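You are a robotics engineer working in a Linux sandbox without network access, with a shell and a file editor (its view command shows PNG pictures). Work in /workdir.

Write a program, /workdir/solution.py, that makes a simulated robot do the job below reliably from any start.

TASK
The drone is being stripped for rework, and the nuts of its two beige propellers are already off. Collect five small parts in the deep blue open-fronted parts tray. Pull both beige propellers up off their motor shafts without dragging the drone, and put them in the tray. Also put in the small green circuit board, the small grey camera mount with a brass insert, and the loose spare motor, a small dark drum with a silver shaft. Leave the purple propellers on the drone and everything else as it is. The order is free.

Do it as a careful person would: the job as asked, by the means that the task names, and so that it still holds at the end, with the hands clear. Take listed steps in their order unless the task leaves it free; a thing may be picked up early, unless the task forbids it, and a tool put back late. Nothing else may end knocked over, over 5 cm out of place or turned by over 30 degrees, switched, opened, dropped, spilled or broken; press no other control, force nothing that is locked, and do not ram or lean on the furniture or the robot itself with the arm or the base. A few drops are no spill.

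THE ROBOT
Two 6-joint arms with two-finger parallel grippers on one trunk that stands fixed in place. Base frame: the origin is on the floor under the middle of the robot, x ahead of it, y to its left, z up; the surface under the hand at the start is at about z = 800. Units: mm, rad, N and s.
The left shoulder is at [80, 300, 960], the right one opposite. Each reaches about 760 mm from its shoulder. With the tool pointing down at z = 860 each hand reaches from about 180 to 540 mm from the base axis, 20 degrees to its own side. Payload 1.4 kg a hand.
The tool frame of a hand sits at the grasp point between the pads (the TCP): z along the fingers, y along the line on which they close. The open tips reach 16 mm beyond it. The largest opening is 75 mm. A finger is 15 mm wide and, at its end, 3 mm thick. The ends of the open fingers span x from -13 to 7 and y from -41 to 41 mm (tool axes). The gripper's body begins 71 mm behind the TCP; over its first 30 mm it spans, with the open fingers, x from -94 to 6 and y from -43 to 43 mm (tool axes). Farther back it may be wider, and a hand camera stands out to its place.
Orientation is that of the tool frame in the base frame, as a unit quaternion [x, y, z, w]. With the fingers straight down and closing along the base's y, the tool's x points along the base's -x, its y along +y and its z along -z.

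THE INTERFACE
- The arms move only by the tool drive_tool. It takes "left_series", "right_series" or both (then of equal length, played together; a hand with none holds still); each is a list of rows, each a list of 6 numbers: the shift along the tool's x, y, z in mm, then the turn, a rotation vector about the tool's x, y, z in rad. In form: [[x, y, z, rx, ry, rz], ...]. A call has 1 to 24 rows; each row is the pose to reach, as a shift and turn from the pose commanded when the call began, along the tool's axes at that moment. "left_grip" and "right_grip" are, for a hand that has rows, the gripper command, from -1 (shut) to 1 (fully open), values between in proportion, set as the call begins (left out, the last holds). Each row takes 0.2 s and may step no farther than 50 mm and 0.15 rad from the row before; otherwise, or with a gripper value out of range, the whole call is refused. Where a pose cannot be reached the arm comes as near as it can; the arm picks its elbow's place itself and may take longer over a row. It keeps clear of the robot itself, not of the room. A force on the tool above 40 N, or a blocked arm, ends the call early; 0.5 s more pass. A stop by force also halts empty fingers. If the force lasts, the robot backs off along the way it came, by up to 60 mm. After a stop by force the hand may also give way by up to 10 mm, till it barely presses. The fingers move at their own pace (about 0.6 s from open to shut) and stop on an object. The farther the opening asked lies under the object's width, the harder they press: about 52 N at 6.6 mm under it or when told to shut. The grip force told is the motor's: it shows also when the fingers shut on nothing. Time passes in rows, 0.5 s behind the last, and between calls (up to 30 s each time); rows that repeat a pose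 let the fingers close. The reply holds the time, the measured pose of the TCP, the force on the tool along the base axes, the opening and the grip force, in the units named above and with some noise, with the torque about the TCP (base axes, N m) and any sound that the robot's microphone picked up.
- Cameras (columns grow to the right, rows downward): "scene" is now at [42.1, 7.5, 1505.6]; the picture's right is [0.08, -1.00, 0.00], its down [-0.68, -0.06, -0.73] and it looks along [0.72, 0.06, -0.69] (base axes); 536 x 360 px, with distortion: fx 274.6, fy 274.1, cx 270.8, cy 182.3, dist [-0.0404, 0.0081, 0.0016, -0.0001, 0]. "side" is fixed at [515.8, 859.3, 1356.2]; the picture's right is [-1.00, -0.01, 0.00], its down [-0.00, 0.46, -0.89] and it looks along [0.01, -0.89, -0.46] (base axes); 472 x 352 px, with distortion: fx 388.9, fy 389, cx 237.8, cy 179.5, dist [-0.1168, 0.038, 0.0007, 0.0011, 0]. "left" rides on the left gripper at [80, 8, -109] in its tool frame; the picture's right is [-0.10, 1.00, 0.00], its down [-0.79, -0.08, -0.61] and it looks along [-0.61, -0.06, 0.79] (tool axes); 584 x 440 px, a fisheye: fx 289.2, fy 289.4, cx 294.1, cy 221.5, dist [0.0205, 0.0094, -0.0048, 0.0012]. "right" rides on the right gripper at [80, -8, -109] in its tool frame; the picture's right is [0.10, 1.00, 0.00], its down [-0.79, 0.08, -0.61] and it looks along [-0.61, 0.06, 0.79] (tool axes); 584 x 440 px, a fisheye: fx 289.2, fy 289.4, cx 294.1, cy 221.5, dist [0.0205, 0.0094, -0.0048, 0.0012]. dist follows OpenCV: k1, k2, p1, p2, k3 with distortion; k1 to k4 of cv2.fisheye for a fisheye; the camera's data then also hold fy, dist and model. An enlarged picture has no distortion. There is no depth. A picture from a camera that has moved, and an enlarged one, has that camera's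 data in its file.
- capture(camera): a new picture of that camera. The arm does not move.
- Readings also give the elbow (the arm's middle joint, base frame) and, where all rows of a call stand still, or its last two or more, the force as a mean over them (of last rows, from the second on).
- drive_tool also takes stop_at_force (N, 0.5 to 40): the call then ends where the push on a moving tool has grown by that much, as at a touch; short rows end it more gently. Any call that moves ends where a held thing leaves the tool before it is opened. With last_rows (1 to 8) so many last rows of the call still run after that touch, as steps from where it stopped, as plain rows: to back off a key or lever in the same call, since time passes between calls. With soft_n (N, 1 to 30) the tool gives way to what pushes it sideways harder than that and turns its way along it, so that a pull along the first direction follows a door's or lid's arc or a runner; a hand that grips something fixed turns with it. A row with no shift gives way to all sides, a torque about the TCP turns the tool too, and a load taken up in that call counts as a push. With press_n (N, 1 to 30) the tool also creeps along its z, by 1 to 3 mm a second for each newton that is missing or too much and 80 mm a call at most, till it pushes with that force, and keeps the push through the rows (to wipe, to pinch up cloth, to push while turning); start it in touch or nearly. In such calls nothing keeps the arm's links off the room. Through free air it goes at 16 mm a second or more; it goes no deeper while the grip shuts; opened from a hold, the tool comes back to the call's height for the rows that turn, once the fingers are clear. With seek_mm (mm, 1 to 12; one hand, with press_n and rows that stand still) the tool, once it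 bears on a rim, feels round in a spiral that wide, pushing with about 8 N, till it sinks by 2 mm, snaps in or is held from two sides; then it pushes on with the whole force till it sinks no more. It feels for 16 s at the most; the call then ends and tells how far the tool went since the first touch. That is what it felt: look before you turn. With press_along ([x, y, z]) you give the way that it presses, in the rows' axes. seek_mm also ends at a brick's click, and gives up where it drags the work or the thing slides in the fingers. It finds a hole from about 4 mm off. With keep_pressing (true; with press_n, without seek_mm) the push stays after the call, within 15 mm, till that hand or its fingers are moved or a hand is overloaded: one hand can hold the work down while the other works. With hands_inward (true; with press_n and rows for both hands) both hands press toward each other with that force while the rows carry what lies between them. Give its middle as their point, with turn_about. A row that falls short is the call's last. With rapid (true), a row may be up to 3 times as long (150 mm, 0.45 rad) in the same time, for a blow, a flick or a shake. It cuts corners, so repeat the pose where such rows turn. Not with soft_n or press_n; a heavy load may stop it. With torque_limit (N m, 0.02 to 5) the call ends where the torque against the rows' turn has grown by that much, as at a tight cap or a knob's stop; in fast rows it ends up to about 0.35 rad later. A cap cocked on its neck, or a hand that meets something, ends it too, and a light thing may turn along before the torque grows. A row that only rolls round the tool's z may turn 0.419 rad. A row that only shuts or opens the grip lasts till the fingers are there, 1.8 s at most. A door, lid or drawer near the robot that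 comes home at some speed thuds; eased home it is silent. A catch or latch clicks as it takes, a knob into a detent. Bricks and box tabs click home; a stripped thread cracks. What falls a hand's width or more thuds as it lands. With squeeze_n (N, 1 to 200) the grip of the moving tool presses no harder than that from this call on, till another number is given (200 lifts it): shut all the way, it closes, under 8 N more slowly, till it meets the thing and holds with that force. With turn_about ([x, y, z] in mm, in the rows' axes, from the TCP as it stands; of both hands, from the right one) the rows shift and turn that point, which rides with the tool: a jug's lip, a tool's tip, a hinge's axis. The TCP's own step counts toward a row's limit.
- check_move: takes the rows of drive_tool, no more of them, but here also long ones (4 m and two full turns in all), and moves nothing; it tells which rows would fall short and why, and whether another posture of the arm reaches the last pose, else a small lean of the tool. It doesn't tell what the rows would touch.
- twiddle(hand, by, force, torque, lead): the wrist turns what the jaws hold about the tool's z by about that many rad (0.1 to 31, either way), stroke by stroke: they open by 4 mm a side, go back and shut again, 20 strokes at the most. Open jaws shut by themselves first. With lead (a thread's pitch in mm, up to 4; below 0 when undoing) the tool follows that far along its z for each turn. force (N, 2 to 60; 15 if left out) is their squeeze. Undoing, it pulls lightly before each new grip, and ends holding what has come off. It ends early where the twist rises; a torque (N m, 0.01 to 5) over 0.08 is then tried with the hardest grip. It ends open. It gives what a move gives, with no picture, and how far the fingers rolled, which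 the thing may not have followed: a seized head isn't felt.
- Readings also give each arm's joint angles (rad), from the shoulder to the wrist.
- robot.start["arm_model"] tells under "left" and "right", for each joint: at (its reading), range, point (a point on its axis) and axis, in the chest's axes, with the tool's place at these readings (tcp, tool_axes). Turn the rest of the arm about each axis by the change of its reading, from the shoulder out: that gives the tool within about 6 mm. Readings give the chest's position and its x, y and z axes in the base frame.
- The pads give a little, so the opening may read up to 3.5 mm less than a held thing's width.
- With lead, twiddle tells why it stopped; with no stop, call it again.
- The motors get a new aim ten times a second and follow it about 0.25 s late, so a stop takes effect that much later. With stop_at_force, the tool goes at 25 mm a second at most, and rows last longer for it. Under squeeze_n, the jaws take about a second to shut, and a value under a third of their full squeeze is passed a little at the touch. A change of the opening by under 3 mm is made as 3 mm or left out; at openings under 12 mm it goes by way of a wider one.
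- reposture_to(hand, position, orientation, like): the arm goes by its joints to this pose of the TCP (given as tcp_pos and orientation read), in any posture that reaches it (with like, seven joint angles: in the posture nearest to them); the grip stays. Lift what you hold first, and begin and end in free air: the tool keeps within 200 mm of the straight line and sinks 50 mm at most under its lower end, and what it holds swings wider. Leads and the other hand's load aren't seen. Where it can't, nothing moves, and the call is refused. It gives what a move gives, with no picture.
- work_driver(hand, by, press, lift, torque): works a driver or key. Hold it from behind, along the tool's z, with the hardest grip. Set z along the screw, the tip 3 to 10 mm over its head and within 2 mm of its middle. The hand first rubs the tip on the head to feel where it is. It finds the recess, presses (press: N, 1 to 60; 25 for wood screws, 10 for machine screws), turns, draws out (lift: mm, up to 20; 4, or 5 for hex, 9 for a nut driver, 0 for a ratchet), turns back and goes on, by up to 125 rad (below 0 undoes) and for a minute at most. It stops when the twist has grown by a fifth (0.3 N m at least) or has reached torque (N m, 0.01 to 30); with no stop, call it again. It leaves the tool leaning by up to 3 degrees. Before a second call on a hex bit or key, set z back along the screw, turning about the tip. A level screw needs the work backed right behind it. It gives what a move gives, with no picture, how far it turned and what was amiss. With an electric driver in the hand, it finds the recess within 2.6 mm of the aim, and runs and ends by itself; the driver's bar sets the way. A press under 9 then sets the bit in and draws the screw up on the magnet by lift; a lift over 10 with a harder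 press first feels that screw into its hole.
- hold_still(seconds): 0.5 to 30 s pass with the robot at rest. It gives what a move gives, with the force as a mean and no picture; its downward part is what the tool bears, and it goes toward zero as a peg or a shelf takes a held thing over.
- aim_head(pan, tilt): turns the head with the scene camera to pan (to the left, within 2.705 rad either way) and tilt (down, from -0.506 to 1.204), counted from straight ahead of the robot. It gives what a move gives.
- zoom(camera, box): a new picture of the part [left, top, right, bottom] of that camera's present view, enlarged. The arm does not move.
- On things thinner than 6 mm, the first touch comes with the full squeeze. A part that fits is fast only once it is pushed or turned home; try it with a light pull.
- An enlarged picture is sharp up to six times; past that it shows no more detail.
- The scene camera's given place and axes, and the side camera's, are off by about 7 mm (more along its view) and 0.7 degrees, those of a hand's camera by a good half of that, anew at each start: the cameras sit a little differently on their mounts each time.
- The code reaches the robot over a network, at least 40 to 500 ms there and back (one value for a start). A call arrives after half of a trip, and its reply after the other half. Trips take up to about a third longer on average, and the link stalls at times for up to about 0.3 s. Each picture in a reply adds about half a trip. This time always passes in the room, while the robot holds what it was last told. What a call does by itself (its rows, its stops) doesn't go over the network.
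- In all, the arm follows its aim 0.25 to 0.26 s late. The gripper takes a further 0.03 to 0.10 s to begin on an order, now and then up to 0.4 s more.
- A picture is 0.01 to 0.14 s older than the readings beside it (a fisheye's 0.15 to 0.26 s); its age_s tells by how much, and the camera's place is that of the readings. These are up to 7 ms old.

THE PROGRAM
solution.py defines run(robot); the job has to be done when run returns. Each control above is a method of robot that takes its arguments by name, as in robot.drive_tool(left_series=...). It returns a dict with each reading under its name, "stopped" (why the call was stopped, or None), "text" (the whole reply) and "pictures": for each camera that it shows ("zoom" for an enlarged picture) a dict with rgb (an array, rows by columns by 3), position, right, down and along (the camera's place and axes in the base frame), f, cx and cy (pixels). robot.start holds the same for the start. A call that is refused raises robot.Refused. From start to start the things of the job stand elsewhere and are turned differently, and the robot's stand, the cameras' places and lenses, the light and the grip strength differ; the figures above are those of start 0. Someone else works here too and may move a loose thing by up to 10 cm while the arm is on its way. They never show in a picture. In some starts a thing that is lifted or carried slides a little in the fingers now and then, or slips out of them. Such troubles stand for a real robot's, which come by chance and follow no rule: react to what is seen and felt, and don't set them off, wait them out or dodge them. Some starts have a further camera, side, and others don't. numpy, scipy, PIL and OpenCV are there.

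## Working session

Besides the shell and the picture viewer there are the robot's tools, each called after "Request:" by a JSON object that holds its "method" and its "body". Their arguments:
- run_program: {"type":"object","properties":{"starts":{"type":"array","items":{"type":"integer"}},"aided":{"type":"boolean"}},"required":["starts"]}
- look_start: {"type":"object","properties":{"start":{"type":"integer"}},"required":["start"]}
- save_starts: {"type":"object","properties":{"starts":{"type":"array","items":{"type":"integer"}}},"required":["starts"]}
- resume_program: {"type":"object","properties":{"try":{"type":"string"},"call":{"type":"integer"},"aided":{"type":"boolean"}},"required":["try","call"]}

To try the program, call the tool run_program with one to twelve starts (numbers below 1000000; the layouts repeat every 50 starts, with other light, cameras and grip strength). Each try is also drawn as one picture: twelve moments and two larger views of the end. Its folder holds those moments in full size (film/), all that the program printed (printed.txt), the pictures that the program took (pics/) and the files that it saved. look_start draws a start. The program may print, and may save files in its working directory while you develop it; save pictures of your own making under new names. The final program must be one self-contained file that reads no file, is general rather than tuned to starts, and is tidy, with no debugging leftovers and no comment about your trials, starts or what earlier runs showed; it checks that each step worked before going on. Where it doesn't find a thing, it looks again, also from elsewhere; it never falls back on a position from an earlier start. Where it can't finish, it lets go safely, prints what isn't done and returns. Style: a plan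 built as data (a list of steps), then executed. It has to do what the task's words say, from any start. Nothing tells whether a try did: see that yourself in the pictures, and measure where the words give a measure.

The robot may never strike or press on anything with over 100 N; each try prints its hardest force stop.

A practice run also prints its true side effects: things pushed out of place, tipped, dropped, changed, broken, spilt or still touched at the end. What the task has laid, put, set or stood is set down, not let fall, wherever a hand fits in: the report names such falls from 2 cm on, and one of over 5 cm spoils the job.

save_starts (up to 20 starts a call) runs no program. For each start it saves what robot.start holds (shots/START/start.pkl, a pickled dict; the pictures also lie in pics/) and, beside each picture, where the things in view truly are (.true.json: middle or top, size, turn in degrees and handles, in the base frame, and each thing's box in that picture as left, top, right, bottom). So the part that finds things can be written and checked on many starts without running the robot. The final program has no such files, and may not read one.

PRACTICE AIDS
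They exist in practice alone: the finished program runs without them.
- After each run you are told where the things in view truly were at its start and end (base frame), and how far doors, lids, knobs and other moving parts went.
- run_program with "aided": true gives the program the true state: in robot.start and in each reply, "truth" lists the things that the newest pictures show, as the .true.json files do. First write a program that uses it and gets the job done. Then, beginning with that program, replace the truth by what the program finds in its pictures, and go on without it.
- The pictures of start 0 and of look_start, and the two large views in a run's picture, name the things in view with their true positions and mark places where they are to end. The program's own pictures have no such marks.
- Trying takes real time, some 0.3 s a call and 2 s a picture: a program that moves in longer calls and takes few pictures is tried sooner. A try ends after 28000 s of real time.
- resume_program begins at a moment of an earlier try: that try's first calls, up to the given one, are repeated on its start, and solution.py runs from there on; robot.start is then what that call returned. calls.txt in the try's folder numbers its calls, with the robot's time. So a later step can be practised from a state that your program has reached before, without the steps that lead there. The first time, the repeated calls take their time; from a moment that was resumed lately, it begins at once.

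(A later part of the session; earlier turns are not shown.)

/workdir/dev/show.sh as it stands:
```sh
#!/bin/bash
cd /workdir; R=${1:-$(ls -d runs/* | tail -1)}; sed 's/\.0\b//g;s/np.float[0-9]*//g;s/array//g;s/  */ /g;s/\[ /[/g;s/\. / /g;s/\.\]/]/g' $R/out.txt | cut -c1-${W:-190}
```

Request:
{"method": "run_program", "body": {"starts": [1,3,5,6,12,16,7,13,19,21], "aided": true}}

```text
start 1: the program ran to its end; ended at 452 s after 263 calls; force stops 0; side effects: none; picture: runs/025_start1/film.png
truly, at the start (base frame, mm): propeller middle [716.0, 18.0, 842.0], turned -90.0 degrees; parts bin middle [452.0, 189.0, 862.0], turned 151.0 degrees; propeller middle [696.0, -174.0, 842.0], turned -90.0 degrees; spare motor middle [542.0, 21.0, 802.0], turned -31.0 degrees; circuit board middle [340.0, -13.0, 801.0], turned 66.0 degrees; printed camera mount middle [462.0, -20.0, 807.0], turned -103.0 degrees; brass insert middle [462.0, -20.0, 817.0], slid to -0.0 (shut 0.0, open 5.0); front left motor middle [698.0, -161.0, 831.0], turned to 0.0 degrees (shut 0.0, open 360.0); circuit board middle [650.0, 340.0, 806.0], turned -82.0 degrees; spare motor's bell middle [542.0, 21.0, 811.0], turned to -0.0 degrees (shut 0.0, open 360.0); battery pack middle [660.0, 500.0, 824.0], turned -90.0 degrees; racing drone middle [768.0, -72.0, 853.0], turned 117.0 degrees; front right motor middle [703.0, 20.0, 831.0], turned to 0.0 degrees (shut 0.0, open 360.0); solder reel middle [745.0, 220.0, 843.0], turned to -0.0 degrees (shut 0.0, open 360.0)
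truly, at the end (base frame, mm): propeller middle [472.0, 238.0, 807.0], turned 21.0 degrees; parts bin middle [452.0, 189.0, 862.0], turned 151.0 degrees; propeller middle [446.0, 196.0, 808.0], turned 123.0 degrees; spare motor middle [542.0, 21.0, 802.0], turned -31.0 degrees; circuit board middle [340.0, -13.0, 801.0], turned 66.0 degrees; printed camera mount middle [462.0, -20.0, 807.0], turned -103.0 degrees
truly, parts that move: brass insert slides from 0 (shut) to 5 (open) mm: -0 at the start, -0 to -0 on the way, -0 at the end; front left motor turns from 0 (shut) to 360 (open) degrees: 0 at the start, -4 to 14.6 on the way, 13.9 at the end; spare motor's bell turns from 0 (shut) to 360 (open) degrees: -0 at the start, -0 to -0 on the way, -0 at the end; front right motor turns from 0 (shut) to 360 (open) degrees: 0 at the start, -4 to 0 on the way, -3.2 at the end; solder reel turns from 0 (shut) to 360 (open) degrees: -0 at the start, -0 to -0 on the way, -0 at the end; front battery strap turns from -12 (shut) to 35 (open) degrees: -0 at the start, -0.1 to -0 on the way, -0.1 at the end; rear battery strap turns from -12 (shut) to 35 (open) degrees: 0 at the start, 0 to 0 on the way, 0 at the end; rear right motor turns from 0 (shut) to 360 (open) degrees: 0 at the start, 0 to 0 on the way, 0 at the end

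start 3: the program ran to its end; ended at 501 s after 268 calls; force stops 0; side effects: none; picture: runs/025_start3/film.png
truly, at the start (base frame, mm): propeller middle [766.0, 118.0, 842.0], turned -90.0 degrees; parts bin middle [490.0, 420.0, 862.0], turned -7.0 degrees; propeller middle [746.0, -74.0, 842.0], turned -90.0 degrees; spare motor middle [476.0, 215.0, 802.0], turned 97.0 degrees; circuit board middle [409.0, 241.0, 801.0], turned 114.0 degrees; printed camera mount middle [495.0, 89.0, 807.0], turned -139.0 degrees; spare motor's bell middle [476.0, 215.0, 811.0], turned to -0.0 degrees (shut 0.0, open 360.0); brass insert middle [495.0, 89.0, 817.0], slid to 0.0 (shut 0.0, open 5.0); circuit board middle [700.0, 440.0, 806.0], turned -82.0 degrees; front left motor middle [748.0, -61.0, 831.0], turned to 0.0 degrees (shut 0.0, open 360.0)
truly, at the end (base frame, mm): propeller middle [491.0, 377.0, 808.0], turned -25.0 degrees; parts bin middle [490.0, 420.0, 862.0], turned -7.0 degrees; propeller middle [495.0, 448.0, 808.0], turned 88.0 degrees; circuit board middle [409.0, 241.0, 801.0], turned 114.0 degrees; printed camera mount middle [495.0, 89.0, 807.0], turned -139.0 degrees
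truly, parts that move: spare motor's bell turns from 0 (shut) to 360 (open) degrees: -0 at the start, -0 to -0 on the way, -0 at the end; brass insert slides from 0 (shut) to 5 (open) mm: 0 at the start, 0 to 0 on the way, 0 at the end; front left motor turns from 0 (shut) to 360 (open) degrees: 0 at the start, -4.9 to 6.9 on the way, -1.3 at the end; front right motor turns from 0 (shut) to 360 (open) degrees: 0 at the start, -1.9 to 0.6 on the way, -1.9 at the end; solder reel turns from 0 (shut) to 360 (open) degrees: -0 at the start, -0 to -0 on the way, -0 at the end; front battery strap turns from -12 (shut) to 35 (open) degrees: -0 at the start, -0.1 to -0 on the way, -0.1 at the end; rear right motor turns from 0 (shut) to 360 (open) degrees: 0 at the start, 0 to 0 on the way, -0 at the end; rear battery strap turns from -12 (shut) to 35 (open) degrees: 0 at the start, 0 to 0 on the way, -0 at the end

start 5: the program ran to its end; ended at 619 s after 293 calls; force stops 0; side effects: none; picture: runs/025_start5/film.png
truly, at the start (base frame, mm): propeller middle [716.0, -32.0, 842.0], turned -90.0 degrees; parts bin middle [454.0, 244.0, 862.0], turned 128.0 degrees; propeller middle [696.0, -224.0, 842.0], turned -90.0 degrees; spare motor middle [474.0, 34.0, 802.0], turned -33.0 degrees; circuit board middle [388.0, 72.0, 801.0], turned -81.0 degrees; printed camera mount middle [532.0, -166.0, 807.0], turned -28.0 degrees; circuit board middle [650.0, 290.0, 806.0], turned -82.0 degrees; brass insert middle [532.0, -166.0, 817.0], slid to -0.0 (shut 0.0, open 5.0); battery pack middle [660.0, 450.0, 824.0], turned -90.0 degrees; spare motor's bell middle [474.0, 34.0, 811.0], turned to -0.0 degrees (shut 0.0, open 360.0); solder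 reel middle [745.0, 170.0, 843.0], turned to -0.0 degrees (shut 0.0, open 360.0); black wire of the red pack middle [663.0, 525.0, 817.0]; solder dispenser middle [736.0, 170.0, 829.0], turned -90.0 degrees; red wire of the red pack middle [672.0, 525.0, 817.0]; battery pack middle [740.0, 480.0, 824.0], turned -90.0 degrees; battery checker middle [800.0, 290.0, 817.0], turned -86.0 degrees
truly, at the end (base frame, mm): propeller middle [477.0, 263.0, 814.0], turned -56.0 degrees; parts bin middle [455.0, 243.0, 862.0], turned 128.0 degrees; propeller middle [480.0, 260.0, 808.0], turned 36.0 degrees; spare motor middle [474.0, 34.0, 802.0], turned -33.0 degrees; circuit board middle [388.0, 72.0, 801.0], turned -81.0 degrees; printed camera mount middle [532.0, -166.0, 807.0], turned -28.0 degrees
truly, parts that move: brass insert slides from 0 (shut) to 5 (open) mm: -0 at the start, -0 to -0 on the way, -0 at the end; spare motor's bell turns from 0 (shut) to 360 (open) degrees: -0 at the start, -0 to -0 on the way, -0 at the end; solder reel turns from 0 (shut) to 360 (open) degrees: -0 at the start, -0 to -0 on the way, -0 at the end; front left motor turns from 0 (shut) to 360 (open) degrees: 0 at the start, -6.9 to 2 on the way, 2 at the end; front right motor turns from 0 (shut) to 360 (open) degrees: 0 at the start, -0.1 to 1.6 on the way, 0.9 at the end; front battery strap turns from -12 (shut) to 35 (open) degrees: -0 at the start, -0.1 to -0 on the way, -0.1 at the end; rear left motor turns from 0 (shut) to 360 (open) degrees: 0 at the start, 0 to 0 on the way, -0 at the end; rear battery strap turns from -12 (shut) to 35 (open) degrees: 0 at the start, 0 to 0 on the way, -0 at the end
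put the first propeller in the tray: the fingers missed the propeller

start 6: the program ran to its end; ended at 505 s after 281 calls; force stops 0; side effects: prop fl was dropped, not set down; propeller was let fall 6 cm into its place; picture: runs/025_start6/film.png
truly, at the start (base frame, mm): propeller middle [716.0, 18.0, 842.0], turned -90.0 degrees; parts bin middle [436.0, 207.0, 862.0], turned -107.0 degrees; propeller middle [696.0, -174.0, 842.0], turned -90.0 degrees; spare motor middle [457.0, 62.0, 802.0], turned 119.0 degrees; circuit board middle [455.0, 6.0, 801.0], turned -89.0 degrees; printed camera mount middle [474.0, -62.0, 807.0], turned 166.0 degrees; spare motor's bell middle [457.0, 62.0, 811.0], turned to -0.0 degrees (shut 0.0, open 360.0); brass insert middle [474.0, -62.0, 817.0], slid to -0.0 (shut 0.0, open 5.0); circuit board middle [650.0, 340.0, 806.0], turned -82.0 degrees; battery pack middle [660.0, 500.0, 824.0], turned -90.0 degrees; front left motor middle [698.0, -161.0, 831.0], turned to 0.0 degrees (shut 0.0, open 360.0); solder reel middle [745.0, 220.0, 843.0], turned to -0.0 degrees (shut 0.0, open 360.0); solder dispenser middle [736.0, 220.0, 829.0], turned -90.0 degrees; black wire of the red pack middle [663.0, 575.0, 817.0]; red wire of the red pack middle [672.0, 575.0, 817.0]; battery checker middle [800.0, 340.0, 817.0], turned -86.0 degrees
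truly, at the end (base frame, mm): propeller middle [405.0, 215.0, 808.0], turned 138.0 degrees; parts bin middle [437.0, 212.0, 862.0], turned -106.0 degrees; propeller middle [437.0, 208.0, 808.0], turned -123.0 degrees; circuit board middle [455.0, 6.0, 801.0], turned -89.0 degrees; printed camera mount middle [474.0, -62.0, 807.0], turned 166.0 degrees
truly, parts that move: spare motor's bell turns from 0 (shut) to 360 (open) degrees: -0 at the start, -0 to -0 on the way, -0 at the end; brass insert slides from 0 (shut) to 5 (open) mm: -0 at the start, -0 to -0 on the way, -0 at the end; front left motor turns from 0 (shut) to 360 (open) degrees: 0 at the start, 0 to 11.9 on the way, 9.7 at the end; solder reel turns from 0 (shut) to 360 (open) degrees: -0 at the start, -0 to -0 on the way, -0 at the end; front right motor turns from 0 (shut) to 360 (open) degrees: 0 at the start, -2.4 to 1.6 on the way, 0.3 at the end; front battery strap turns from -12 (shut) to 35 (open) degrees: -0 at the start, -0.1 to -0 on the way, -0 at the end; rear battery strap turns from -12 (shut) to 35 (open) degrees: 0 at the start, -0.1 to 0 on the way, -0 at the end; rear right motor turns from 0 (shut) to 360 (open) degrees: 0 at the start, 0 to 0 on the way, 0 at the end
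put the first propeller in the tray: stopped in row 9 (left hand): the held thing left the tool; the commanded pose is now the measured one

start 12: the program ran to its end; ended at 280 s after 163 calls; force stops 0; side effects: prop fl is still touched; picture: runs/025_start12/film.png
truly, at the start (base frame, mm): propeller middle [616.0, -32.0, 842.0], turned -90.0 degrees; parts bin middle [368.0, 205.0, 862.0], turned 3.0 degrees; propeller middle [596.0, -224.0, 842.0], turned -90.0 degrees; spare motor middle [350.0, -56.0, 802.0], turned 112.0 degrees; circuit board middle [427.0, 9.0, 801.0], turned -179.0 degrees; printed camera mount middle [380.0, -126.0, 807.0], turned -62.0 degrees; brass insert middle [380.0, -126.0, 817.0], slid to -0.0 (shut 0.0, open 5.0); front left motor middle [598.0, -211.0, 831.0], turned to 0.0 degrees (shut 0.0, open 360.0); circuit board middle [550.0, 290.0, 806.0], turned -82.0 degrees; spare motor's bell middle [350.0, -56.0, 811.0], turned to -0.0 degrees (shut 0.0, open 360.0); battery pack middle [560.0, 450.0, 824.0], turned -90.0 degrees; racing drone middle [668.0, -122.0, 853.0], turned 117.0 degrees; front battery strap middle [691.0, -123.0, 865.0], turned to -0.0 degrees (shut -12.0, open 35.0); front right motor middle [603.0, -30.0, 831.0], turned to 0.0 degrees (shut 0.0, open 360.0); propeller middle [727.0, -205.0, 842.0], turned -90.0 degrees; rear left motor middle [734.0, -214.0, 831.0], turned to 0.0 degrees (shut 0.0, open 360.0)
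truly, at the end (base frame, mm): propeller middle [617.0, -32.0, 842.0], turned -90.0 degrees; parts bin middle [368.0, 205.0, 862.0], turned 3.0 degrees; propeller middle [406.0, -254.0, 1330.0], turned -169.0 degrees; circuit board middle [427.0, 9.0, 801.0], turned -179.0 degrees; printed camera mount middle [380.0, -126.0, 807.0], turned -62.0 degrees
truly, parts that move: brass insert slides from 0 (shut) to 5 (open) mm: -0 at the start, -0 to -0 on the way, -0 at the end; front left motor turns from 0 (shut) to 360 (open) degrees: 0 at the start, -0.8 to 0.3 on the way, -0.8 at the end; spare motor's bell turns from 0 (shut) to 360 (open) degrees: -0 at the start, -0 to -0 on the way, -0 at the end; front battery strap turns from -12 (shut) to 35 (open) degrees: -0 at the start, -0.1 to -0 on the way, -0.1 at the end; front right motor turns from 0 (shut) to 360 (open) degrees: 0 at the start, -0.3 to 0.8 on the way, 0.8 at the end; rear left motor turns from 0 (shut) to 360 (open) degrees: 0 at the start, 0 to 0 on the way, 0 at the end; rear battery strap turns from -12 (shut) to 35 (open) degrees: 0 at the start, 0 to 0 on the way, -0 at the end; solder reel turns from 0 (shut) to 360 (open) degrees: -0 at the start, -0 to -0 on the way, -0 at the end
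trials: no room on the bench for the propeller
put the first propeller in the tray: no room on the bench for the propeller
put the first propeller in the tray: no room on the bench for the propeller
put the first propeller in the tray: no room on the bench for the propeller
pull the left beige propeller off: no room on the bench for the propeller
pull the left beige propeller off: no room on the bench for the propeller
pull the left beige propeller off: no room on the bench for the propeller
trials: no room on the bench for the propeller
put the second propeller in the tray: no room on the bench for the propeller
put the second propeller in the tray: no room on the bench for the propeller
put the second propeller in the tray: no room on the bench for the propeller

start 16: the program ran to its end; ended at 207 s after 164 calls; force stops 0; side effects: prop fl is still touched; picture: runs/025_start16/film.png
truly, at the start (base frame, mm): propeller middle [666.0, -82.0, 842.0], turned -90.0 degrees; parts bin middle [400.0, 147.0, 862.0], turned -147.0 degrees; propeller middle [646.0, -274.0, 842.0], turned -90.0 degrees; spare motor middle [454.0, -119.0, 802.0], turned 139.0 degrees; circuit board middle [352.0, -150.0, 801.0], turned 58.0 degrees; printed camera mount middle [467.0, -191.0, 807.0], turned 11.0 degrees; brass insert middle [467.0, -191.0, 817.0], slid to -0.0 (shut 0.0, open 5.0); spare motor's bell middle [454.0, -119.0, 811.0], turned to -0.0 degrees (shut 0.0, open 360.0); front left motor middle [648.0, -261.0, 831.0], turned to 0.0 degrees (shut 0.0, open 360.0); circuit board middle [600.0, 240.0, 806.0], turned -82.0 degrees; battery pack middle [610.0, 400.0, 824.0], turned -90.0 degrees; front right motor middle [653.0, -80.0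, 831.0], turned to 0.0 degrees (shut 0.0, open 360.0); racing drone middle [718.0, -172.0, 853.0], turned 117.0 degrees; front battery strap middle [741.0, -173.0, 865.0], turned to -0.0 degrees (shut -12.0, open 35.0); silicone work mat middle [748.0, -175.0, 808.0], turned -90.0 degrees; propeller middle [777.0, -255.0, 842.0], turned -90.0 degrees
truly, at the end (base frame, mm): propeller middle [670.0, -83.0, 843.0], turned -89.0 degrees; parts bin middle [400.0, 147.0, 862.0], turned -147.0 degrees; propeller middle [396.0, -261.0, 1328.0], turned -174.0 degrees; spare motor middle [454.0, -119.0, 802.0], turned 139.0 degrees; circuit board middle [352.0, -150.0, 801.0], turned 58.0 degrees; printed camera mount middle [467.0, -191.0, 807.0], turned 11.0 degrees
truly, parts that move: brass insert slides from 0 (shut) to 5 (open) mm: -0 at the start, -0 to -0 on the way, -0 at the end; spare motor's bell turns from 0 (shut) to 360 (open) degrees: -0 at the start, -0 to -0 on the way, -0 at the end; front left motor turns from 0 (shut) to 360 (open) degrees: 0 at the start, -7.3 to 0 on the way, -6.1 at the end; front right motor turns from 0 (shut) to 360 (open) degrees: 0 at the start, 0 to 3.8 on the way, 3.4 at the end; front battery strap turns from -12 (shut) to 35 (open) degrees: -0 at the start, -0.1 to -0 on the way, 0 at the end; rear left motor turns from 0 (shut) to 360 (open) degrees: 0 at the start, 0 to 0 on the way, 0 at the end; rear battery strap turns from -12 (shut) to 35 (open) degrees: 0 at the start, -0.1 to 0 on the way, -0.1 at the end; solder reel turns from 0 (shut) to 360 (open) degrees: -0 at the start, -0 to -0 on the way, -0 at the end
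trials: no room on the bench for the propeller
put the first propeller in the tray: no room on the bench for the propeller
put the first propeller in the tray: no room on the bench for the propeller
put the first propeller in the tray: no room on the bench for the propeller
pull the left beige propeller off: no room on the bench for the propeller
pull the left beige propeller off: no room on the bench for the propeller
pull the left beige propeller off: no room on the bench for the propeller
trials: no room on the bench for the propeller
put the second propeller in the tray: no room on the bench for the propeller
put the second propeller in the tray: no room on the bench for the propeller
put the second propeller in the tray: no room on the bench for the propeller

start 7: the program ran to its end; ended at 468 s after 259 calls; force stops 0; side effects: none; picture: runs/025_start7/film.png
truly, at the start (base frame, mm): propeller middle [716.0, 68.0, 842.0], turned -90.0 degrees; parts bin middle [448.0, 274.0, 862.0], turned -74.0 degrees; propeller middle [696.0, -124.0, 842.0], turned -90.0 degrees; spare motor middle [567.0, 111.0, 802.0], turned 158.0 degrees; circuit board middle [395.0, 142.0, 801.0], turned -97.0 degrees; printed camera mount middle [535.0, -63.0, 807.0], turned -69.0 degrees; spare motor's bell middle [567.0, 111.0, 811.0], turned to -0.0 degrees (shut 0.0, open 360.0); front left motor middle [698.0, -111.0, 831.0], turned to 0.0 degrees (shut 0.0, open 360.0); circuit board middle [650.0, 390.0, 806.0], turned -82.0 degrees; battery pack middle [660.0, 550.0, 824.0], turned -90.0 degrees; solder reel middle [745.0, 270.0, 843.0], turned to -0.0 degrees (shut 0.0, open 360.0); solder dispenser middle [736.0, 270.0, 829.0], turned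 -90.0 degrees
truly, at the end (base frame, mm): propeller middle [418.0, 264.0, 812.0], turned -81.0 degrees; parts bin middle [448.0, 276.0, 862.0], turned -74.0 degrees; propeller middle [425.0, 256.0, 808.0], turned -100.0 degrees; spare motor middle [567.0, 111.0, 802.0], turned 158.0 degrees; circuit board middle [395.0, 142.0, 801.0], turned -97.0 degrees; printed camera mount middle [535.0, -63.0, 807.0], turned -69.0 degrees
truly, parts that move: spare motor's bell turns from 0 (shut) to 360 (open) degrees: -0 at the start, -0 to -0 on the way, -0 at the end; front left motor turns from 0 (shut) to 360 (open) degrees: 0 at the start, -7.7 to 7.7 on the way, 7.1 at the end; solder reel turns from 0 (shut) to 360 (open) degrees: -0 at the start, -0 to -0 on the way, -0 at the end; front right motor turns from 0 (shut) to 360 (open) degrees: 0 at the start, -1.1 to 1.4 on the way, -1.1 at the end; front battery strap turns from -12 (shut) to 35 (open) degrees: -0 at the start, -0.1 to -0 on the way, -0.1 at the end; rear right motor turns from 0 (shut) to 360 (open) degrees: 0 at the start, 0 to 0 on the way, -0 at the end; rear battery strap turns from -12 (shut) to 35 (open) degrees: 0 at the start, 0 to 0 on the way, 0 at the end; rear left motor turns from 0 (shut) to 360 (open) degrees: 0 at the start, 0 to 0 on the way, -0 at the end

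start 13: the program ran to its end; ended at 690 s after 369 calls; force stops 0; side effects: none; picture: runs/025_start13/film.png
truly, at the start (base frame, mm): propeller middle [766.0, 18.0, 842.0], turned -90.0 degrees; parts bin middle [525.0, 350.0, 862.0], turned -65.0 degrees; propeller middle [746.0, -174.0, 842.0], turned -90.0 degrees; circuit board middle [528.0, 141.0, 801.0], turned 57.0 degrees; printed camera mount middle [452.0, -25.0, 807.0], turned 82.0 degrees; brass insert middle [452.0, -25.0, 817.0], slid to -0.0 (shut 0.0, open 5.0); spare motor's bell middle [609.0, -28.0, 811.0], turned to -0.0 degrees (shut 0.0, open 360.0); front left motor middle [748.0, -161.0, 831.0], turned to 0.0 degrees (shut 0.0, open 360.0); circuit board middle [700.0, 340.0, 806.0], turned -82.0 degrees
truly, at the end (base frame, mm): propeller middle [504.0, 329.0, 808.0], turned 174.0 degrees; parts bin middle [525.0, 350.0, 862.0], turned -65.0 degrees; propeller middle [475.0, -146.0, 804.0], turned -1.0 degrees; spare motor middle [609.0, -28.0, 802.0], turned 171.0 degrees; circuit board middle [528.0, 141.0, 801.0], turned 57.0 degrees; printed camera mount middle [452.0, -25.0, 807.0], turned 82.0 degrees
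truly, parts that move: brass insert slides from 0 (shut) to 5 (open) mm: -0 at the start, -0 to -0 on the way, -0 at the end; spare motor's bell turns from 0 (shut) to 360 (open) degrees: -0 at the start, -0 to -0 on the way, -0 at the end; front left motor turns from 0 (shut) to 360 (open) degrees: 0 at the start, -8.1 to 0 on the way, -2.2 at the end; front right motor turns from 0 (shut) to 360 (open) degrees: 0 at the start, -0.5 to 1.2 on the way, -0.5 at the end; front battery strap turns from -12 (shut) to 35 (open) degrees: -0 at the start, -0.1 to -0 on the way, -0 at the end; solder reel turns from 0 (shut) to 360 (open) degrees: -0 at the start, -0 to -0 on the way, -0 at the end; rear battery strap turns from -12 (shut) to 35 (open) degrees: 0 at the start, 0 to 0 on the way, -0 at the end; rear right motor turns from 0 (shut) to 360 (open) degrees: 0 at the start, 0 to 0 on the way, -0 at the end
put the second propeller in the tray: the fingers missed the propeller
put the second propeller in the tray: the fingers missed the propeller

start 19: the program ran to its end; ended at 578 s after 300 calls; force stops 0; side effects: none; picture: runs/025_start19/film.png
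truly, at the start (base frame, mm): propeller middle [666.0, -82.0, 842.0], turned -90.0 degrees; parts bin middle [431.0, 307.0, 862.0], turned 24.0 degrees; propeller middle [646.0, -274.0, 842.0], turned -90.0 degrees; spare motor middle [547.0, -127.0, 802.0], turned 141.0 degrees; circuit board middle [309.0, 61.0, 801.0], turned 31.0 degrees; printed camera mount middle [472.0, -220.0, 807.0], turned 26.0 degrees; brass insert middle [472.0, -220.0, 817.0], slid to -0.0 (shut 0.0, open 5.0); circuit board middle [600.0, 240.0, 806.0], turned -82.0 degrees; battery pack middle [610.0, 400.0, 824.0], turned -90.0 degrees; spare motor's bell middle [547.0, -127.0, 811.0], turned to -0.0 degrees (shut 0.0, open 360.0); front left motor middle [648.0, -261.0, 831.0], turned to 0.0 degrees (shut 0.0, open 360.0); black wire of the red pack middle [613.0, 475.0, 817.0]; red wire of the red pack middle [622.0, 475.0, 817.0]; plug of the red pack middle [610.0, 527.0, 809.0], turned 0.0 degrees; battery pack middle [690.0, 430.0, 824.0], turned -90.0 degrees; front right motor middle [653.0, -80.0, 831.0], turned to 0.0 degrees (shut 0.0, open 360.0)
truly, at the end (base frame, mm): propeller middle [429.0, 304.0, 814.0], turned 81.0 degrees; parts bin middle [434.0, 308.0, 862.0], turned 25.0 degrees; propeller middle [459.0, 283.0, 808.0], turned -6.0 degrees; circuit board middle [309.0, 61.0, 801.0], turned 31.0 degrees; printed camera mount middle [472.0, -220.0, 807.0], turned 26.0 degrees
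truly, parts that move: brass insert slides from 0 (shut) to 5 (open) mm: -0 at the start, -0 to -0 on the way, -0 at the end; spare motor's bell turns from 0 (shut) to 360 (open) degrees: -0 at the start, -0 to -0 on the way, -0 at the end; front left motor turns from 0 (shut) to 360 (open) degrees: 0 at the start, -9.2 to 0 on the way, -8.5 at the end; front right motor turns from 0 (shut) to 360 (open) degrees: 0 at the start, 0 to 3.6 on the way, 1.1 at the end; front battery strap turns from -12 (shut) to 35 (open) degrees: -0 at the start, -0.1 to -0 on the way, -0.1 at the end; rear left motor turns from 0 (shut) to 360 (open) degrees: 0 at the start, 0 to 0 on the way, 0 at the end; rear battery strap turns from -12 (shut) to 35 (open) degrees: 0 at the start, 0 to 0 on the way, 0 at the end; solder reel turns from 0 (shut) to 360 (open) degrees: -0 at the start, -0 to -0 on the way, -0 at the end
put the first propeller in the tray: the fingers missed the propeller
put the second propeller in the tray: the fingers missed the propeller

start 21: the program ran to its end; ended at 488 s after 270 calls; force stops 0; side effects: none; picture: runs/025_start21/film.png
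truly, at the start (base frame, mm): propeller middle [716.0, 68.0, 842.0], turned -90.0 degrees; parts bin middle [475.0, 402.0, 862.0], turned 74.0 degrees; propeller middle [696.0, -124.0, 842.0], turned -90.0 degrees; spare motor middle [424.0, 144.0, 802.0], turned 3.0 degrees; circuit board middle [349.0, 200.0, 801.0], turned -178.0 degrees; printed camera mount middle [517.0, 7.0, 807.0], turned -32.0 degrees; spare motor's bell middle [424.0, 144.0, 811.0], turned to -0.0 degrees (shut 0.0, open 360.0); circuit board middle [650.0, 390.0, 806.0], turned -82.0 degrees; solder reel middle [745.0, 270.0, 843.0], turned to -0.0 degrees (shut 0.0, open 360.0); solder dispenser middle [736.0, 270.0, 829.0], turned -90.0 degrees; brass insert middle [517.0, 7.0, 817.0], slid to -0.0 (shut 0.0, open 5.0); battery pack middle [660.0, 550.0, 824.0], turned -90.0 degrees; front right motor middle [703.0, 70.0, 831.0], turned to 0.0 degrees (shut 0.0, open 360.0); battery checker middle [800.0, 390.0, 817.0], turned -86.0 degrees; board holder middle [845.0, 275.0, 813.0], turned -90.0 degrees; front left motor middle [698.0, -111.0, 831.0], turned to 0.0 degrees (shut 0.0, open 360.0)
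truly, at the end (base frame, mm): propeller middle [463.0, 438.0, 809.0], turned -111.0 degrees; parts bin middle [438.0, 451.0, 862.0], turned 74.0 degrees; propeller middle [422.0, 454.0, 807.0], turned -16.0 degrees; spare motor middle [424.0, 144.0, 802.0], turned 3.0 degrees; circuit board middle [349.0, 200.0, 801.0], turned -178.0 degrees; printed camera mount middle [517.0, 7.0, 807.0], turned -32.0 degrees
truly, parts that move: spare motor's bell turns from 0 (shut) to 360 (open) degrees: -0 at the start, -0 to -0 on the way, -0 at the end; solder reel turns from 0 (shut) to 360 (open) degrees: -0 at the start, -0 to -0 on the way, -0 at the end; brass insert slides from 0 (shut) to 5 (open) mm: -0 at the start, -0 to -0 on the way, -0 at the end; front right motor turns from 0 (shut) to 360 (open) degrees: 0 at the start, 0 to 2.5 on the way, 2.2 at the end; front left motor turns from 0 (shut) to 360 (open) degrees: 0 at the start, -2.8 to 0 on the way, -2.8 at the end; front battery strap turns from -12 (shut) to 35 (open) degrees: -0 at the start, -0.1 to -0 on the way, -0.1 at the end; rear battery strap turns from -12 (shut) to 35 (open) degrees: 0 at the start, 0 to 0 on the way, 0 at the end; rear right motor turns from 0 (shut) to 360 (open) degrees: 0 at the start, 0 to 0 on the way, -0 at the end
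put the first propeller in the tray: the tray does not seem to be where it was
```

```bash
cd /workdir; for r in runs/025_*; do echo == $r; dev/show.sh $r | grep -E "RESULT|TROUBLE|STOPPED|Error" | cut -c1-130| head -14; done
```

```text
== runs/025_start1
[87] RESULT 2 left lean 35 open 63 w 11.2 up 11.2 T[383, -165, 852, -139, 1]
[101] RESULT -3 left lean 35 open 75 w 11.2 up 11.2 T[376, -165, 855, -135, 1]
[115] RESULT 0 left lean 35 open 75 w 11.2 up 11.2 T[373, -168, 854, -130, 1]
[209] RESULT 2 left lean 0 open 63 w 8.8 up 8.2 T[498, 478, 856, -90, 22]
[223] RESULT -3 left lean 0 open 75 w 10.5 up 1.5 T[505, 453, 853, -84, 64]
[237] RESULT 0 left lean 0 open 75 w 13 up 13 T[502, 438, 853, -113, 0]
== runs/025_start12
[62] TROUBLE no room on the bench for the propeller
[73] TROUBLE no room on the bench for the propeller
[82] TROUBLE no room on the bench for the propeller
[91] TROUBLE no room on the bench for the propeller
[100] TROUBLE no room on the bench for the propeller
[109] TROUBLE no room on the bench for the propeller
[118] TROUBLE no room on the bench for the propeller
[127] TROUBLE no room on the bench for the propeller
[136] TROUBLE no room on the bench for the propeller
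[145] TROUBLE no room on the bench for the propeller
[154] TROUBLE no room on the bench for the propeller
== runs/025_start13
[89] RESULT 2 left lean 42 open 63 w 10.9 up 10.9 T[445, -151, 851, -129, 1]
[103] RESULT -3 left lean 42 open 75 w 10.9 up 10.9 T[439, -154, 853, -125, 1]
[117] RESULT 0 left lean 42 open 75 w 11.2 up 11.2 T[435, -160, 849, -120, 1]
[270] RESULT 2 left lean 0 open 63 w 12.9 up 12.9 T[486, 565, 854, -78, 1]
[284] STOPPED stopped in row 4 (left hand): the held thing left the tool; the commanded pose is now the measured one
[284] TROUBLE stopped in row 4 (left hand): the held thing left the tool; the commanded pose is now the measured one
[305] RESULT 0 left lean 7 open 75 w 12.3 up 12 T[505, 530, 853, -90, 1]
[319] TROUBLE the fingers missed the propeller
[339] TROUBLE the fingers missed the propeller
== runs/025_start16
[63] TROUBLE no room on the bench for the propeller
[74] TROUBLE no room on the bench for the propeller
[83] TROUBLE no room on the bench for the propeller
[92] TROUBLE no room on the bench for the propeller
[101] TROUBLE no room on the bench for the propeller
[110] TROUBLE no room on the bench for the propeller
[119] TROUBLE no room on the bench for the propeller
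[128] TROUBLE no room on the bench for the propeller
[137] TROUBLE no room on the bench for the propeller
[146] TROUBLE no room on the bench for the propeller
[155] TROUBLE no room on the bench for the propeller
== runs/025_start19
[89] RESULT 2 left lean 0 open 63 w 9.1 up 1.6 T[453, 38, 859, -113, 62]
[103] RESULT -3 left lean 0 open 75 w 1.3 up 1.1 T[415, 46, 888, -89, 69]
[117] RESULT 0 left lean 0 open 75 w 9.4 up 1.8 T[413, 13, 877, -66, 65]
[131] TROUBLE the fingers missed the propeller
[228] RESULT 2 left lean 7 open 63 w 6.2 up 1.4 T[434, 578, 855, -100, 70]
[242] RESULT -3 left lean 0 open 75 w 2.1 up 1.8 T[404, 578, 866, -115, 67]
[256] RESULT 0 left lean 0 open 75 w 13 up 13 T[391, 589, 853, -94, 0]
[270] TROUBLE the fingers missed the propeller
== runs/025_start21
[86] RESULT 2 left lean 7 open 63 w 11.2 up 11.2 T[448, 231, 852, -81, 0]
[100] RESULT -3 left lean 14 open 75 w 11.2 up 11.2 T[448, 239, 852, -80, 1]
[114] RESULT 0 left lean 14 open 75 w 11.2 up 11.2 T[447, 249, 850, -75, 0]
[131] TROUBLE the tray does not seem to be where it was
[218] RESULT 2 left lean 0 open 53 w 8.1 up 1.6 T[492, 248, 855, -103, 64]
[232] RESULT -3 left lean 0 open 63 w 12.4 up 12.4 T[476, 255, 852, -93, 0]
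[246] RESULT 0 left lean 0 open 75 w 13 up 12.7 T[470, 254, 852, -92, 1]
== runs/025_start3
[89] RESULT 2 left lean 28 open 63 w 11.2 up 11.2 T[444, -82, 852, -127, 1]
[103] STOPPED stopped in row 3 (left hand): the held thing left the tool; the commanded pose is now the measured one
[103] TROUBLE stopped in row 3 (left hand): the held thing left the tool; the commanded pose is now the measured one
[123] RESULT 0 left lean 35 open 75 w 11.2 up 11.2 T[435, -88, 854, -105, 0]
[215] RESULT 2 left lean 28 open 63 w 12.8 up 12.8 T[464, -77, 851, -151, 1]
[229] RESULT -3 left lean 21 open 75 w 5.8 up 1.3 T[454, -62, 846, -166, 55]
[243] RESULT 0 left lean 21 open 75 w 12.6 up 12.6 T[467, -54, 853, -169, 0]
== runs/025_start5
[88] RESULT 2 left lean 21 open 63 w 11.2 up 11.2 T[399, -81, 852, -143, 1]
[102] RESULT -3 left lean 0 open 75 w 11.2 up 11.2 T[406, -76, 855, -143, 1]
[116] RESULT 0 left lean 0 open 75 w 11.2 up 11.1 T[411, -74, 852, -142, 2]
[130] TROUBLE the fingers missed the propeller
[236] RESULT 2 left lean 0 open 63 w 9.4 up 8.7 T[428, 536, 852, -60, 15]
[250] RESULT -3 left lean 0 open 75 w 9.4 up 0.9 T[401, 521, 859, -107, 71]
[264] STOPPED stopped in row 4 (left hand): the held thing left the tool; the commanded pose is now the measured one
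[264] TROUBLE stopped in row 4 (left hand): the held thing left the tool; the commanded pose is now the measured one
== runs/025_start6
[89] RESULT 2 left lean 35 open 63 w 11.2 up 11.2 T[386, -170, 854, -151, 1]
[103] RESULT -3 left lean 35 open 75 w 11.2 up 11.2 T[383, -170, 852, -146, 1]
[117] RESULT 0 left lean 35 open 75 w 11.2 up 11.2 T[378, -171, 852, -144, 1]
[136] STOPPED stopped in row 9 (left hand): the held thing left the tool; the commanded pose is now the measured one
[136] TROUBLE stopped in row 9 (left hand): the held thing left the tool; the commanded pose is now the measured one
[228] RESULT 2 left lean 0 open 63 w 12.8 up 12.8 T[484, 424, 856, -155, 0]
[242] RESULT -3 left lean 0 open 75 w 12.8 up 12.8 T[482, 417, 854, -151, 1]
[256] RESULT 0 left lean 0 open 75 w 12.8 up 12.8 T[480, 411, 852, -151, 0]
== runs/025_start7
[89] RESULT 2 left lean 0 open 63 w 11.3 up 11.3 T[405, 0, 853, -116, 0]
[103] RESULT -3 left lean 0 open 75 w 7 up 2 T[393, 4, 873, -112, 61]
[117] RESULT 0 left lean 0 open 75 w 9.6 up 1.7 T[380, -20, 870, -100, 60]
[207] RESULT 2 left lean 0 open 63 w 9 up 1.4 T[486, 502, 854, -74, 65]
[221] RESULT -3 left lean 0 open 75 w 9.6 up 1.4 T[455, 495, 851, -138, 66]
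[235] RESULT 0 left lean 0 open 75 w 9.6 up 9.6 T[446, 514, 851, -121, 9]
```

```bash
cd /workdir; for s in 7 19 6; do echo == $s; dev/show.sh runs/025_start$s | grep -E "TRIAL|down|shut|RESULT|TROUBLE|STOPPED|Error|grip prop|TEXT|placed| up " | cut -c1-150| head -48; done
```

```text
== 7
[35] shut 0.9 [0.2 -1.1 0.9 -0.3 -0.3 0.4] T[716, 68, 842, -90, 0] T[769, -22, 853, 116, 0]
[43] shut 0.6 [-0.9 1.2 -2.3 1.1 0.1 -0.1] T[695, -124, 842, -98, 0] T[769, -22, 853, 116, 0]
[51] TEXT heard: pop
[62] set down at [405.2 -20.6 819.6] pitch 35 tilt 13
[80] TRIAL 2 left
[80] grip propeller left lean 0 13 63 38
[87] down [-0.2 0.9 -0.4] T[404, -2, 804, -115, 0]
[88] shut 11.3 [-0.5 0.6 -0.2] T[405, 1, 804, -116, 0]
[89] RESULT 2 left lean 0 open 63 w 11.3 up 11.3 T[405, 0, 853, -116, 0]
[95] TRIAL -3 left
[95] grip propeller left lean 0 13 75 40
[101] down [0.1 -0.4 1.6] T[405, 0, 804, -116, 0]
[102] shut 7 [-1.4 0.6 -3.5] T[393, 0, 818, -111, 23]
[103] RESULT -3 left lean 0 open 75 w 7 up 2 T[393, 4, 873, -112, 61]
[109] TRIAL 0 left
[109] grip propeller left lean 0 13 75 40
[115] down [-0.6 -0.3 1.1] T[391, -21, 804, -102, 0]
[116] shut 9.6 [-0.5 0.6 1 ] T[381, -25, 806, -100, 8]
[117] RESULT 0 left lean 0 open 75 w 9.6 up 1.7 T[380, -20, 870, -100, 60]
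[123] grip propeller left lean 0 13 75 40
[129] down [0.7 0.8 0.4] T[385, -43, 804, -87, 0]
[130] shut 11.3 [0.6 1.3 0.3] T[380, -45, 804, -87, 0]
[131] up 11.3 T[380, -47, 891, -87, 0]
[138] placed [1.6 -0.2 -2 0 -0.2 0.1] 11.3 T[423, 256, 808, -106, 0]
[164] shut 0.9 [2.4 0.4 -0.7 -0.2 -0.3 0.3] T[717, 69, 842, -92, 0] T[766, -23, 853, 115, 0]
[168] TEXT heard: pop
[180] set down at [448.8 550.5 821.6] pitch 35 tilt 13
[198] TRIAL 2 left
[198] grip propeller left lean 0 13 63 38
[205] down [0.4 -1 0.8] T[481, 519, 804, -84, 0]
[206] shut 9 [1.1 0.2 -0.1] T[488, 507, 806, -87, 13]
[207] RESULT 2 left lean 0 open 63 w 9 up 1.4 T[486, 502, 854, -74, 65]
[213] TRIAL -3 left
[213] grip propeller left lean 0 13 75 40
[219] down [-0 0.7 0.9] T[479, 493, 804, -100, 0]
[220] shut 9.6 [-1.6 0.9 -0.8] T[456, 495, 806, -103, 18]
[221] RESULT -3 left lean 0 open 75 w 9.6 up 1.4 T[455, 495, 851, -138, 66]
[227] TRIAL 0 left
[227] grip propeller left lean 0 13 75 40
[233] down [-0.4 0.5 0.9] T[456, 509, 804, -120, 0]
[234] shut 9.6 [-0.7 0.6 1.2] T[448, 514, 804, -121, 9]
[235] RESULT 0 left lean 0 open 75 w 9.6 up 9.6 T[446, 514, 851, -121, 9]
[241] grip propeller left lean 0 13 75 40
[247] down [-0.3 -0.1 1 ] T[447, 515, 804, -122, 0]
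[248] shut 12.8 [-0.8 -0 1 ] T[443, 517, 804, -122, 0]
[249] up 12.8 T[443, 517, 892, -122, 0]
[256] placed [1.3 0.1 -0.5 -0 -0.1 0.1] 12.8 T[419, 265, 813, -79, 0]
== 19
[35] shut 1.1 [0.6 -1.3 3.3 -0 -0.8 0.1] T[667, -82, 844, -88, 1] T[719, -172, 854, 117, 1]
[44] shut 1 [-0.6 0.3 -2.1 1.3 0.2 -0.5] T[646, -275, 843, -96, 0] T[719, -172, 853, 117, 0]
[51] TEXT heard: pop
[62] set down at [445.2 -0.6 819.6] pitch 35 tilt 13
[80] TRIAL 2 left
[80] grip propeller left lean 0 13 63 37
[87] down [-0.9 -0.7 0.2] T[449, 28, 804, -113, 0]
[88] shut 9.1 [-0.1 -1.8 0.4] T[450, 38, 806, -112, 13]
[89] RESULT 2 left lean 0 open 63 w 9.1 up 1.6 T[453, 38, 859, -113, 62]
[95] TRIAL -3 left
[95] grip propeller left lean 0 13 75 40
[101] down [0.5 -0.8 0.9] T[439, 49, 804, -101, 0]
[102] shut 1.3 [-1.3 2.1 -1.8] T[415, 48, 844, -89, 67]
[103] RESULT -3 left lean 0 open 75 w 1.3 up 1.1 T[415, 46, 888, -89, 69]
[109] TRIAL 0 left
[109] grip propeller left lean 0 13 75 40
[115] down [-0.8 -0.2 0.3] T[422, 18, 804, -78, 0]
[116] shut 9.4 [-0.6 -1 -0.5] T[411, 3, 816, -77, 21]
[117] RESULT 0 left lean 0 open 75 w 9.4 up 1.8 T[413, 13, 877, -66, 65]
[123] grip propeller left lean 0 13 75 40
[129] down [0.5 0.2 -0.7] T[420, -7, 804, -65, 0]
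[130] shut 9.9 [0.8 1.7 -0.6] T[413, -17, 804, -65, 1]
[131] TROUBLE the fingers missed the propeller
[142] grip propeller left lean 0 13 75 40
[148] down [0.2 0.1 -0 ] T[411, -16, 804, -65, 0]
[149] shut 11.4 [0.9 0.2 -0 ] T[409, -22, 804, -63, 0]
[150] up 11.2 T[409, -21, 891, -63, 1]
[157] placed [0.9 -0.3 -1.7 0.1 0.1 -0 ] 11.2 T[458, 282, 808, -7, 1]
[184] shut 1.1 [-0.4 0.4 0.1 0.7 -0.1 -0.2] T[667, -80, 842, -88, 0] T[719, -171, 853, 116, 0]
[185] TEXT heard: pop
[201] set down at [395.4 586.6 818.2] pitch 32 tilt 8
[220] TRIAL 2 left
[220] grip propeller left lean 7 13 63 36
[226] down [0 1.4 0.4] T[451, 591, 804, -54, 0]
[227] shut 6.2 [-4.7 -2.4 -6.2] T[440, 578, 813, -64, 34]
[228] RESULT 2 left lean 7 open 63 w 6.2 up 1.4 T[434, 578, 855, -100, 70]
[234] TRIAL -3 left
[234] grip propeller left lean 0 13 75 40
[240] down [-1 -0.2 1 ] T[423, 585, 804, -75, 0]
[241] shut 2.1 [-2.8 -3.9 -3 ] T[408, 578, 822, -109, 61]
[242] RESULT -3 left lean 0 open 75 w 2.1 up 1.8 T[404, 578, 866, -115, 67]
[248] TRIAL 0 left
[248] grip propeller left lean 0 13 75 40
[254] down [0.1 0.3 0.5] T[396, 590, 804, -95, 0]
[255] shut 13 [-0.3 -1.2 0.8] T[391, 588, 804, -94, 0]
[256] RESULT 0 left lean 0 open 75 w 13 up 13 T[391, 589, 853, -94, 0]
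[262] grip propeller left lean 0 13 75 40
[268] down [-0.7 0.9 1.6] T[389, 590, 804, -94, 0]
== 6
[35] shut 1.2 [-1.7 0.1 -3.2 0.4 0.3 0.1] T[716, 18, 843, -92, 2] T[768, -72, 855, 116, 1]
[44] shut 0.8 [-1.3 -0.7 -0.7 0.2 0.1 -0.2] T[694, -175, 843, -91, 3] T[769, -75, 857, 115, 3]
[51] TEXT heard: pop
[62] set down at [362 -201.4 821.6] pitch 35 tilt 13
[80] TRIAL 2 left
[80] grip propeller left lean 35 13 63 25
[87] down [-1.2 -0.8 1.1] T[389, -171, 804, -151, 0]
[88] shut 11.2 [-2.9 -1 2.6] T[389, -173, 804, -151, 0]
[89] RESULT 2 left lean 35 open 63 w 11.2 up 11.2 T[386, -170, 854, -151, 1]
[95] TRIAL -3 left
[95] grip propeller left lean 35 13 75 28
[101] down [-0.4 -0.5 0.1] T[387, -172, 804, -151, 0]
[102] shut 11.2 [-2.4 -0.4 1.7] T[385, -172, 804, -146, 0]
[103] RESULT -3 left lean 35 open 75 w 11.2 up 11.2 T[383, -170, 852, -146, 1]
[109] TRIAL 0 left
[109] grip propeller left lean 35 13 75 28
[115] down [0.1 -0.2 0.4] T[382, -171, 804, -146, 0]
[116] shut 11.2 [-2.2 0.2 2.2] T[382, -172, 804, -144, 0]
[117] RESULT 0 left lean 35 open 75 w 11.2 up 11.2 T[378, -171, 852, -144, 1]
[123] grip propeller left lean 35 13 75 28
[129] down [0.5 0.4 -0 ] T[378, -171, 804, -144, 0]
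[130] shut 11.2 [-2 -0.6 1.4] T[375, -172, 803, -141, 1]
[131] up 11.2 T[372, -169, 889, -141, 1]
[136] STOPPED stopped in row 9 (left hand): the held thing left the tool; the commanded pose is now the measured one
[136] TEXT stopped in row 9 (left hand): the held thing left the tool; the commanded pose is now the measured one
[136] TROUBLE stopped in row 9 (left hand): the held thing left the tool; the commanded pose is now the measured one
[184] shut 1.6 [0.9 -0.7 1.8 -0.9 -0.6 0.2] T[723, 16, 844, -92, 1] T[771, -76, 855, 114, 1]
[191] TEXT the left forearm leant on something, up to 4 N
[191] TEXT heard: pop
[202] set down at [496.6 450.7 821.4] pitch 29 tilt 13
[220] TRIAL 2 left
[220] grip propeller left lean 0 13 63 38
[226] down [-1 -0.1 1.7] T[486, 427, 804, -158, 0]
[227] shut 12.8 [-0.9 1.1 1.6] T[485, 426, 804, -155, 0]
[228] RESULT 2 left lean 0 open 63 w 12.8 up 12.8 T[484, 424, 856, -155, 0]
[234] TRIAL -3 left
[234] grip propeller left lean 0 13 75 40
[240] down [-0.4 -0.1 1.2] T[486, 425, 804, -156, 0]
[241] shut 12.8 [-1.1 0.9 1.2] T[482, 418, 804, -151, 0]
[242] RESULT -3 left lean 0 open 75 w 12.8 up 12.8 T[482, 417, 854, -151, 1]
[248] TRIAL 0 left
[248] grip propeller left lean 0 13 75 40
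[254] down [1.3 0.5 0.1] T[483, 417, 804, -151, 0]
[255] shut 12.8 [0.7 0.3 0.1] T[480, 411, 804, -151, 0]
[256] RESULT 0 left lean 0 open 75 w 12.8 up 12.8 T[480, 411, 852, -151, 0]
[262] grip propeller left lean 0 13 75 40
[268] down [-0.6 0.3 0.8] T[482, 412, 804, -151, 0]
[269] shut 12.8 [-1.5 0.2 0.9] T[480, 408, 804, -150, 0]
```

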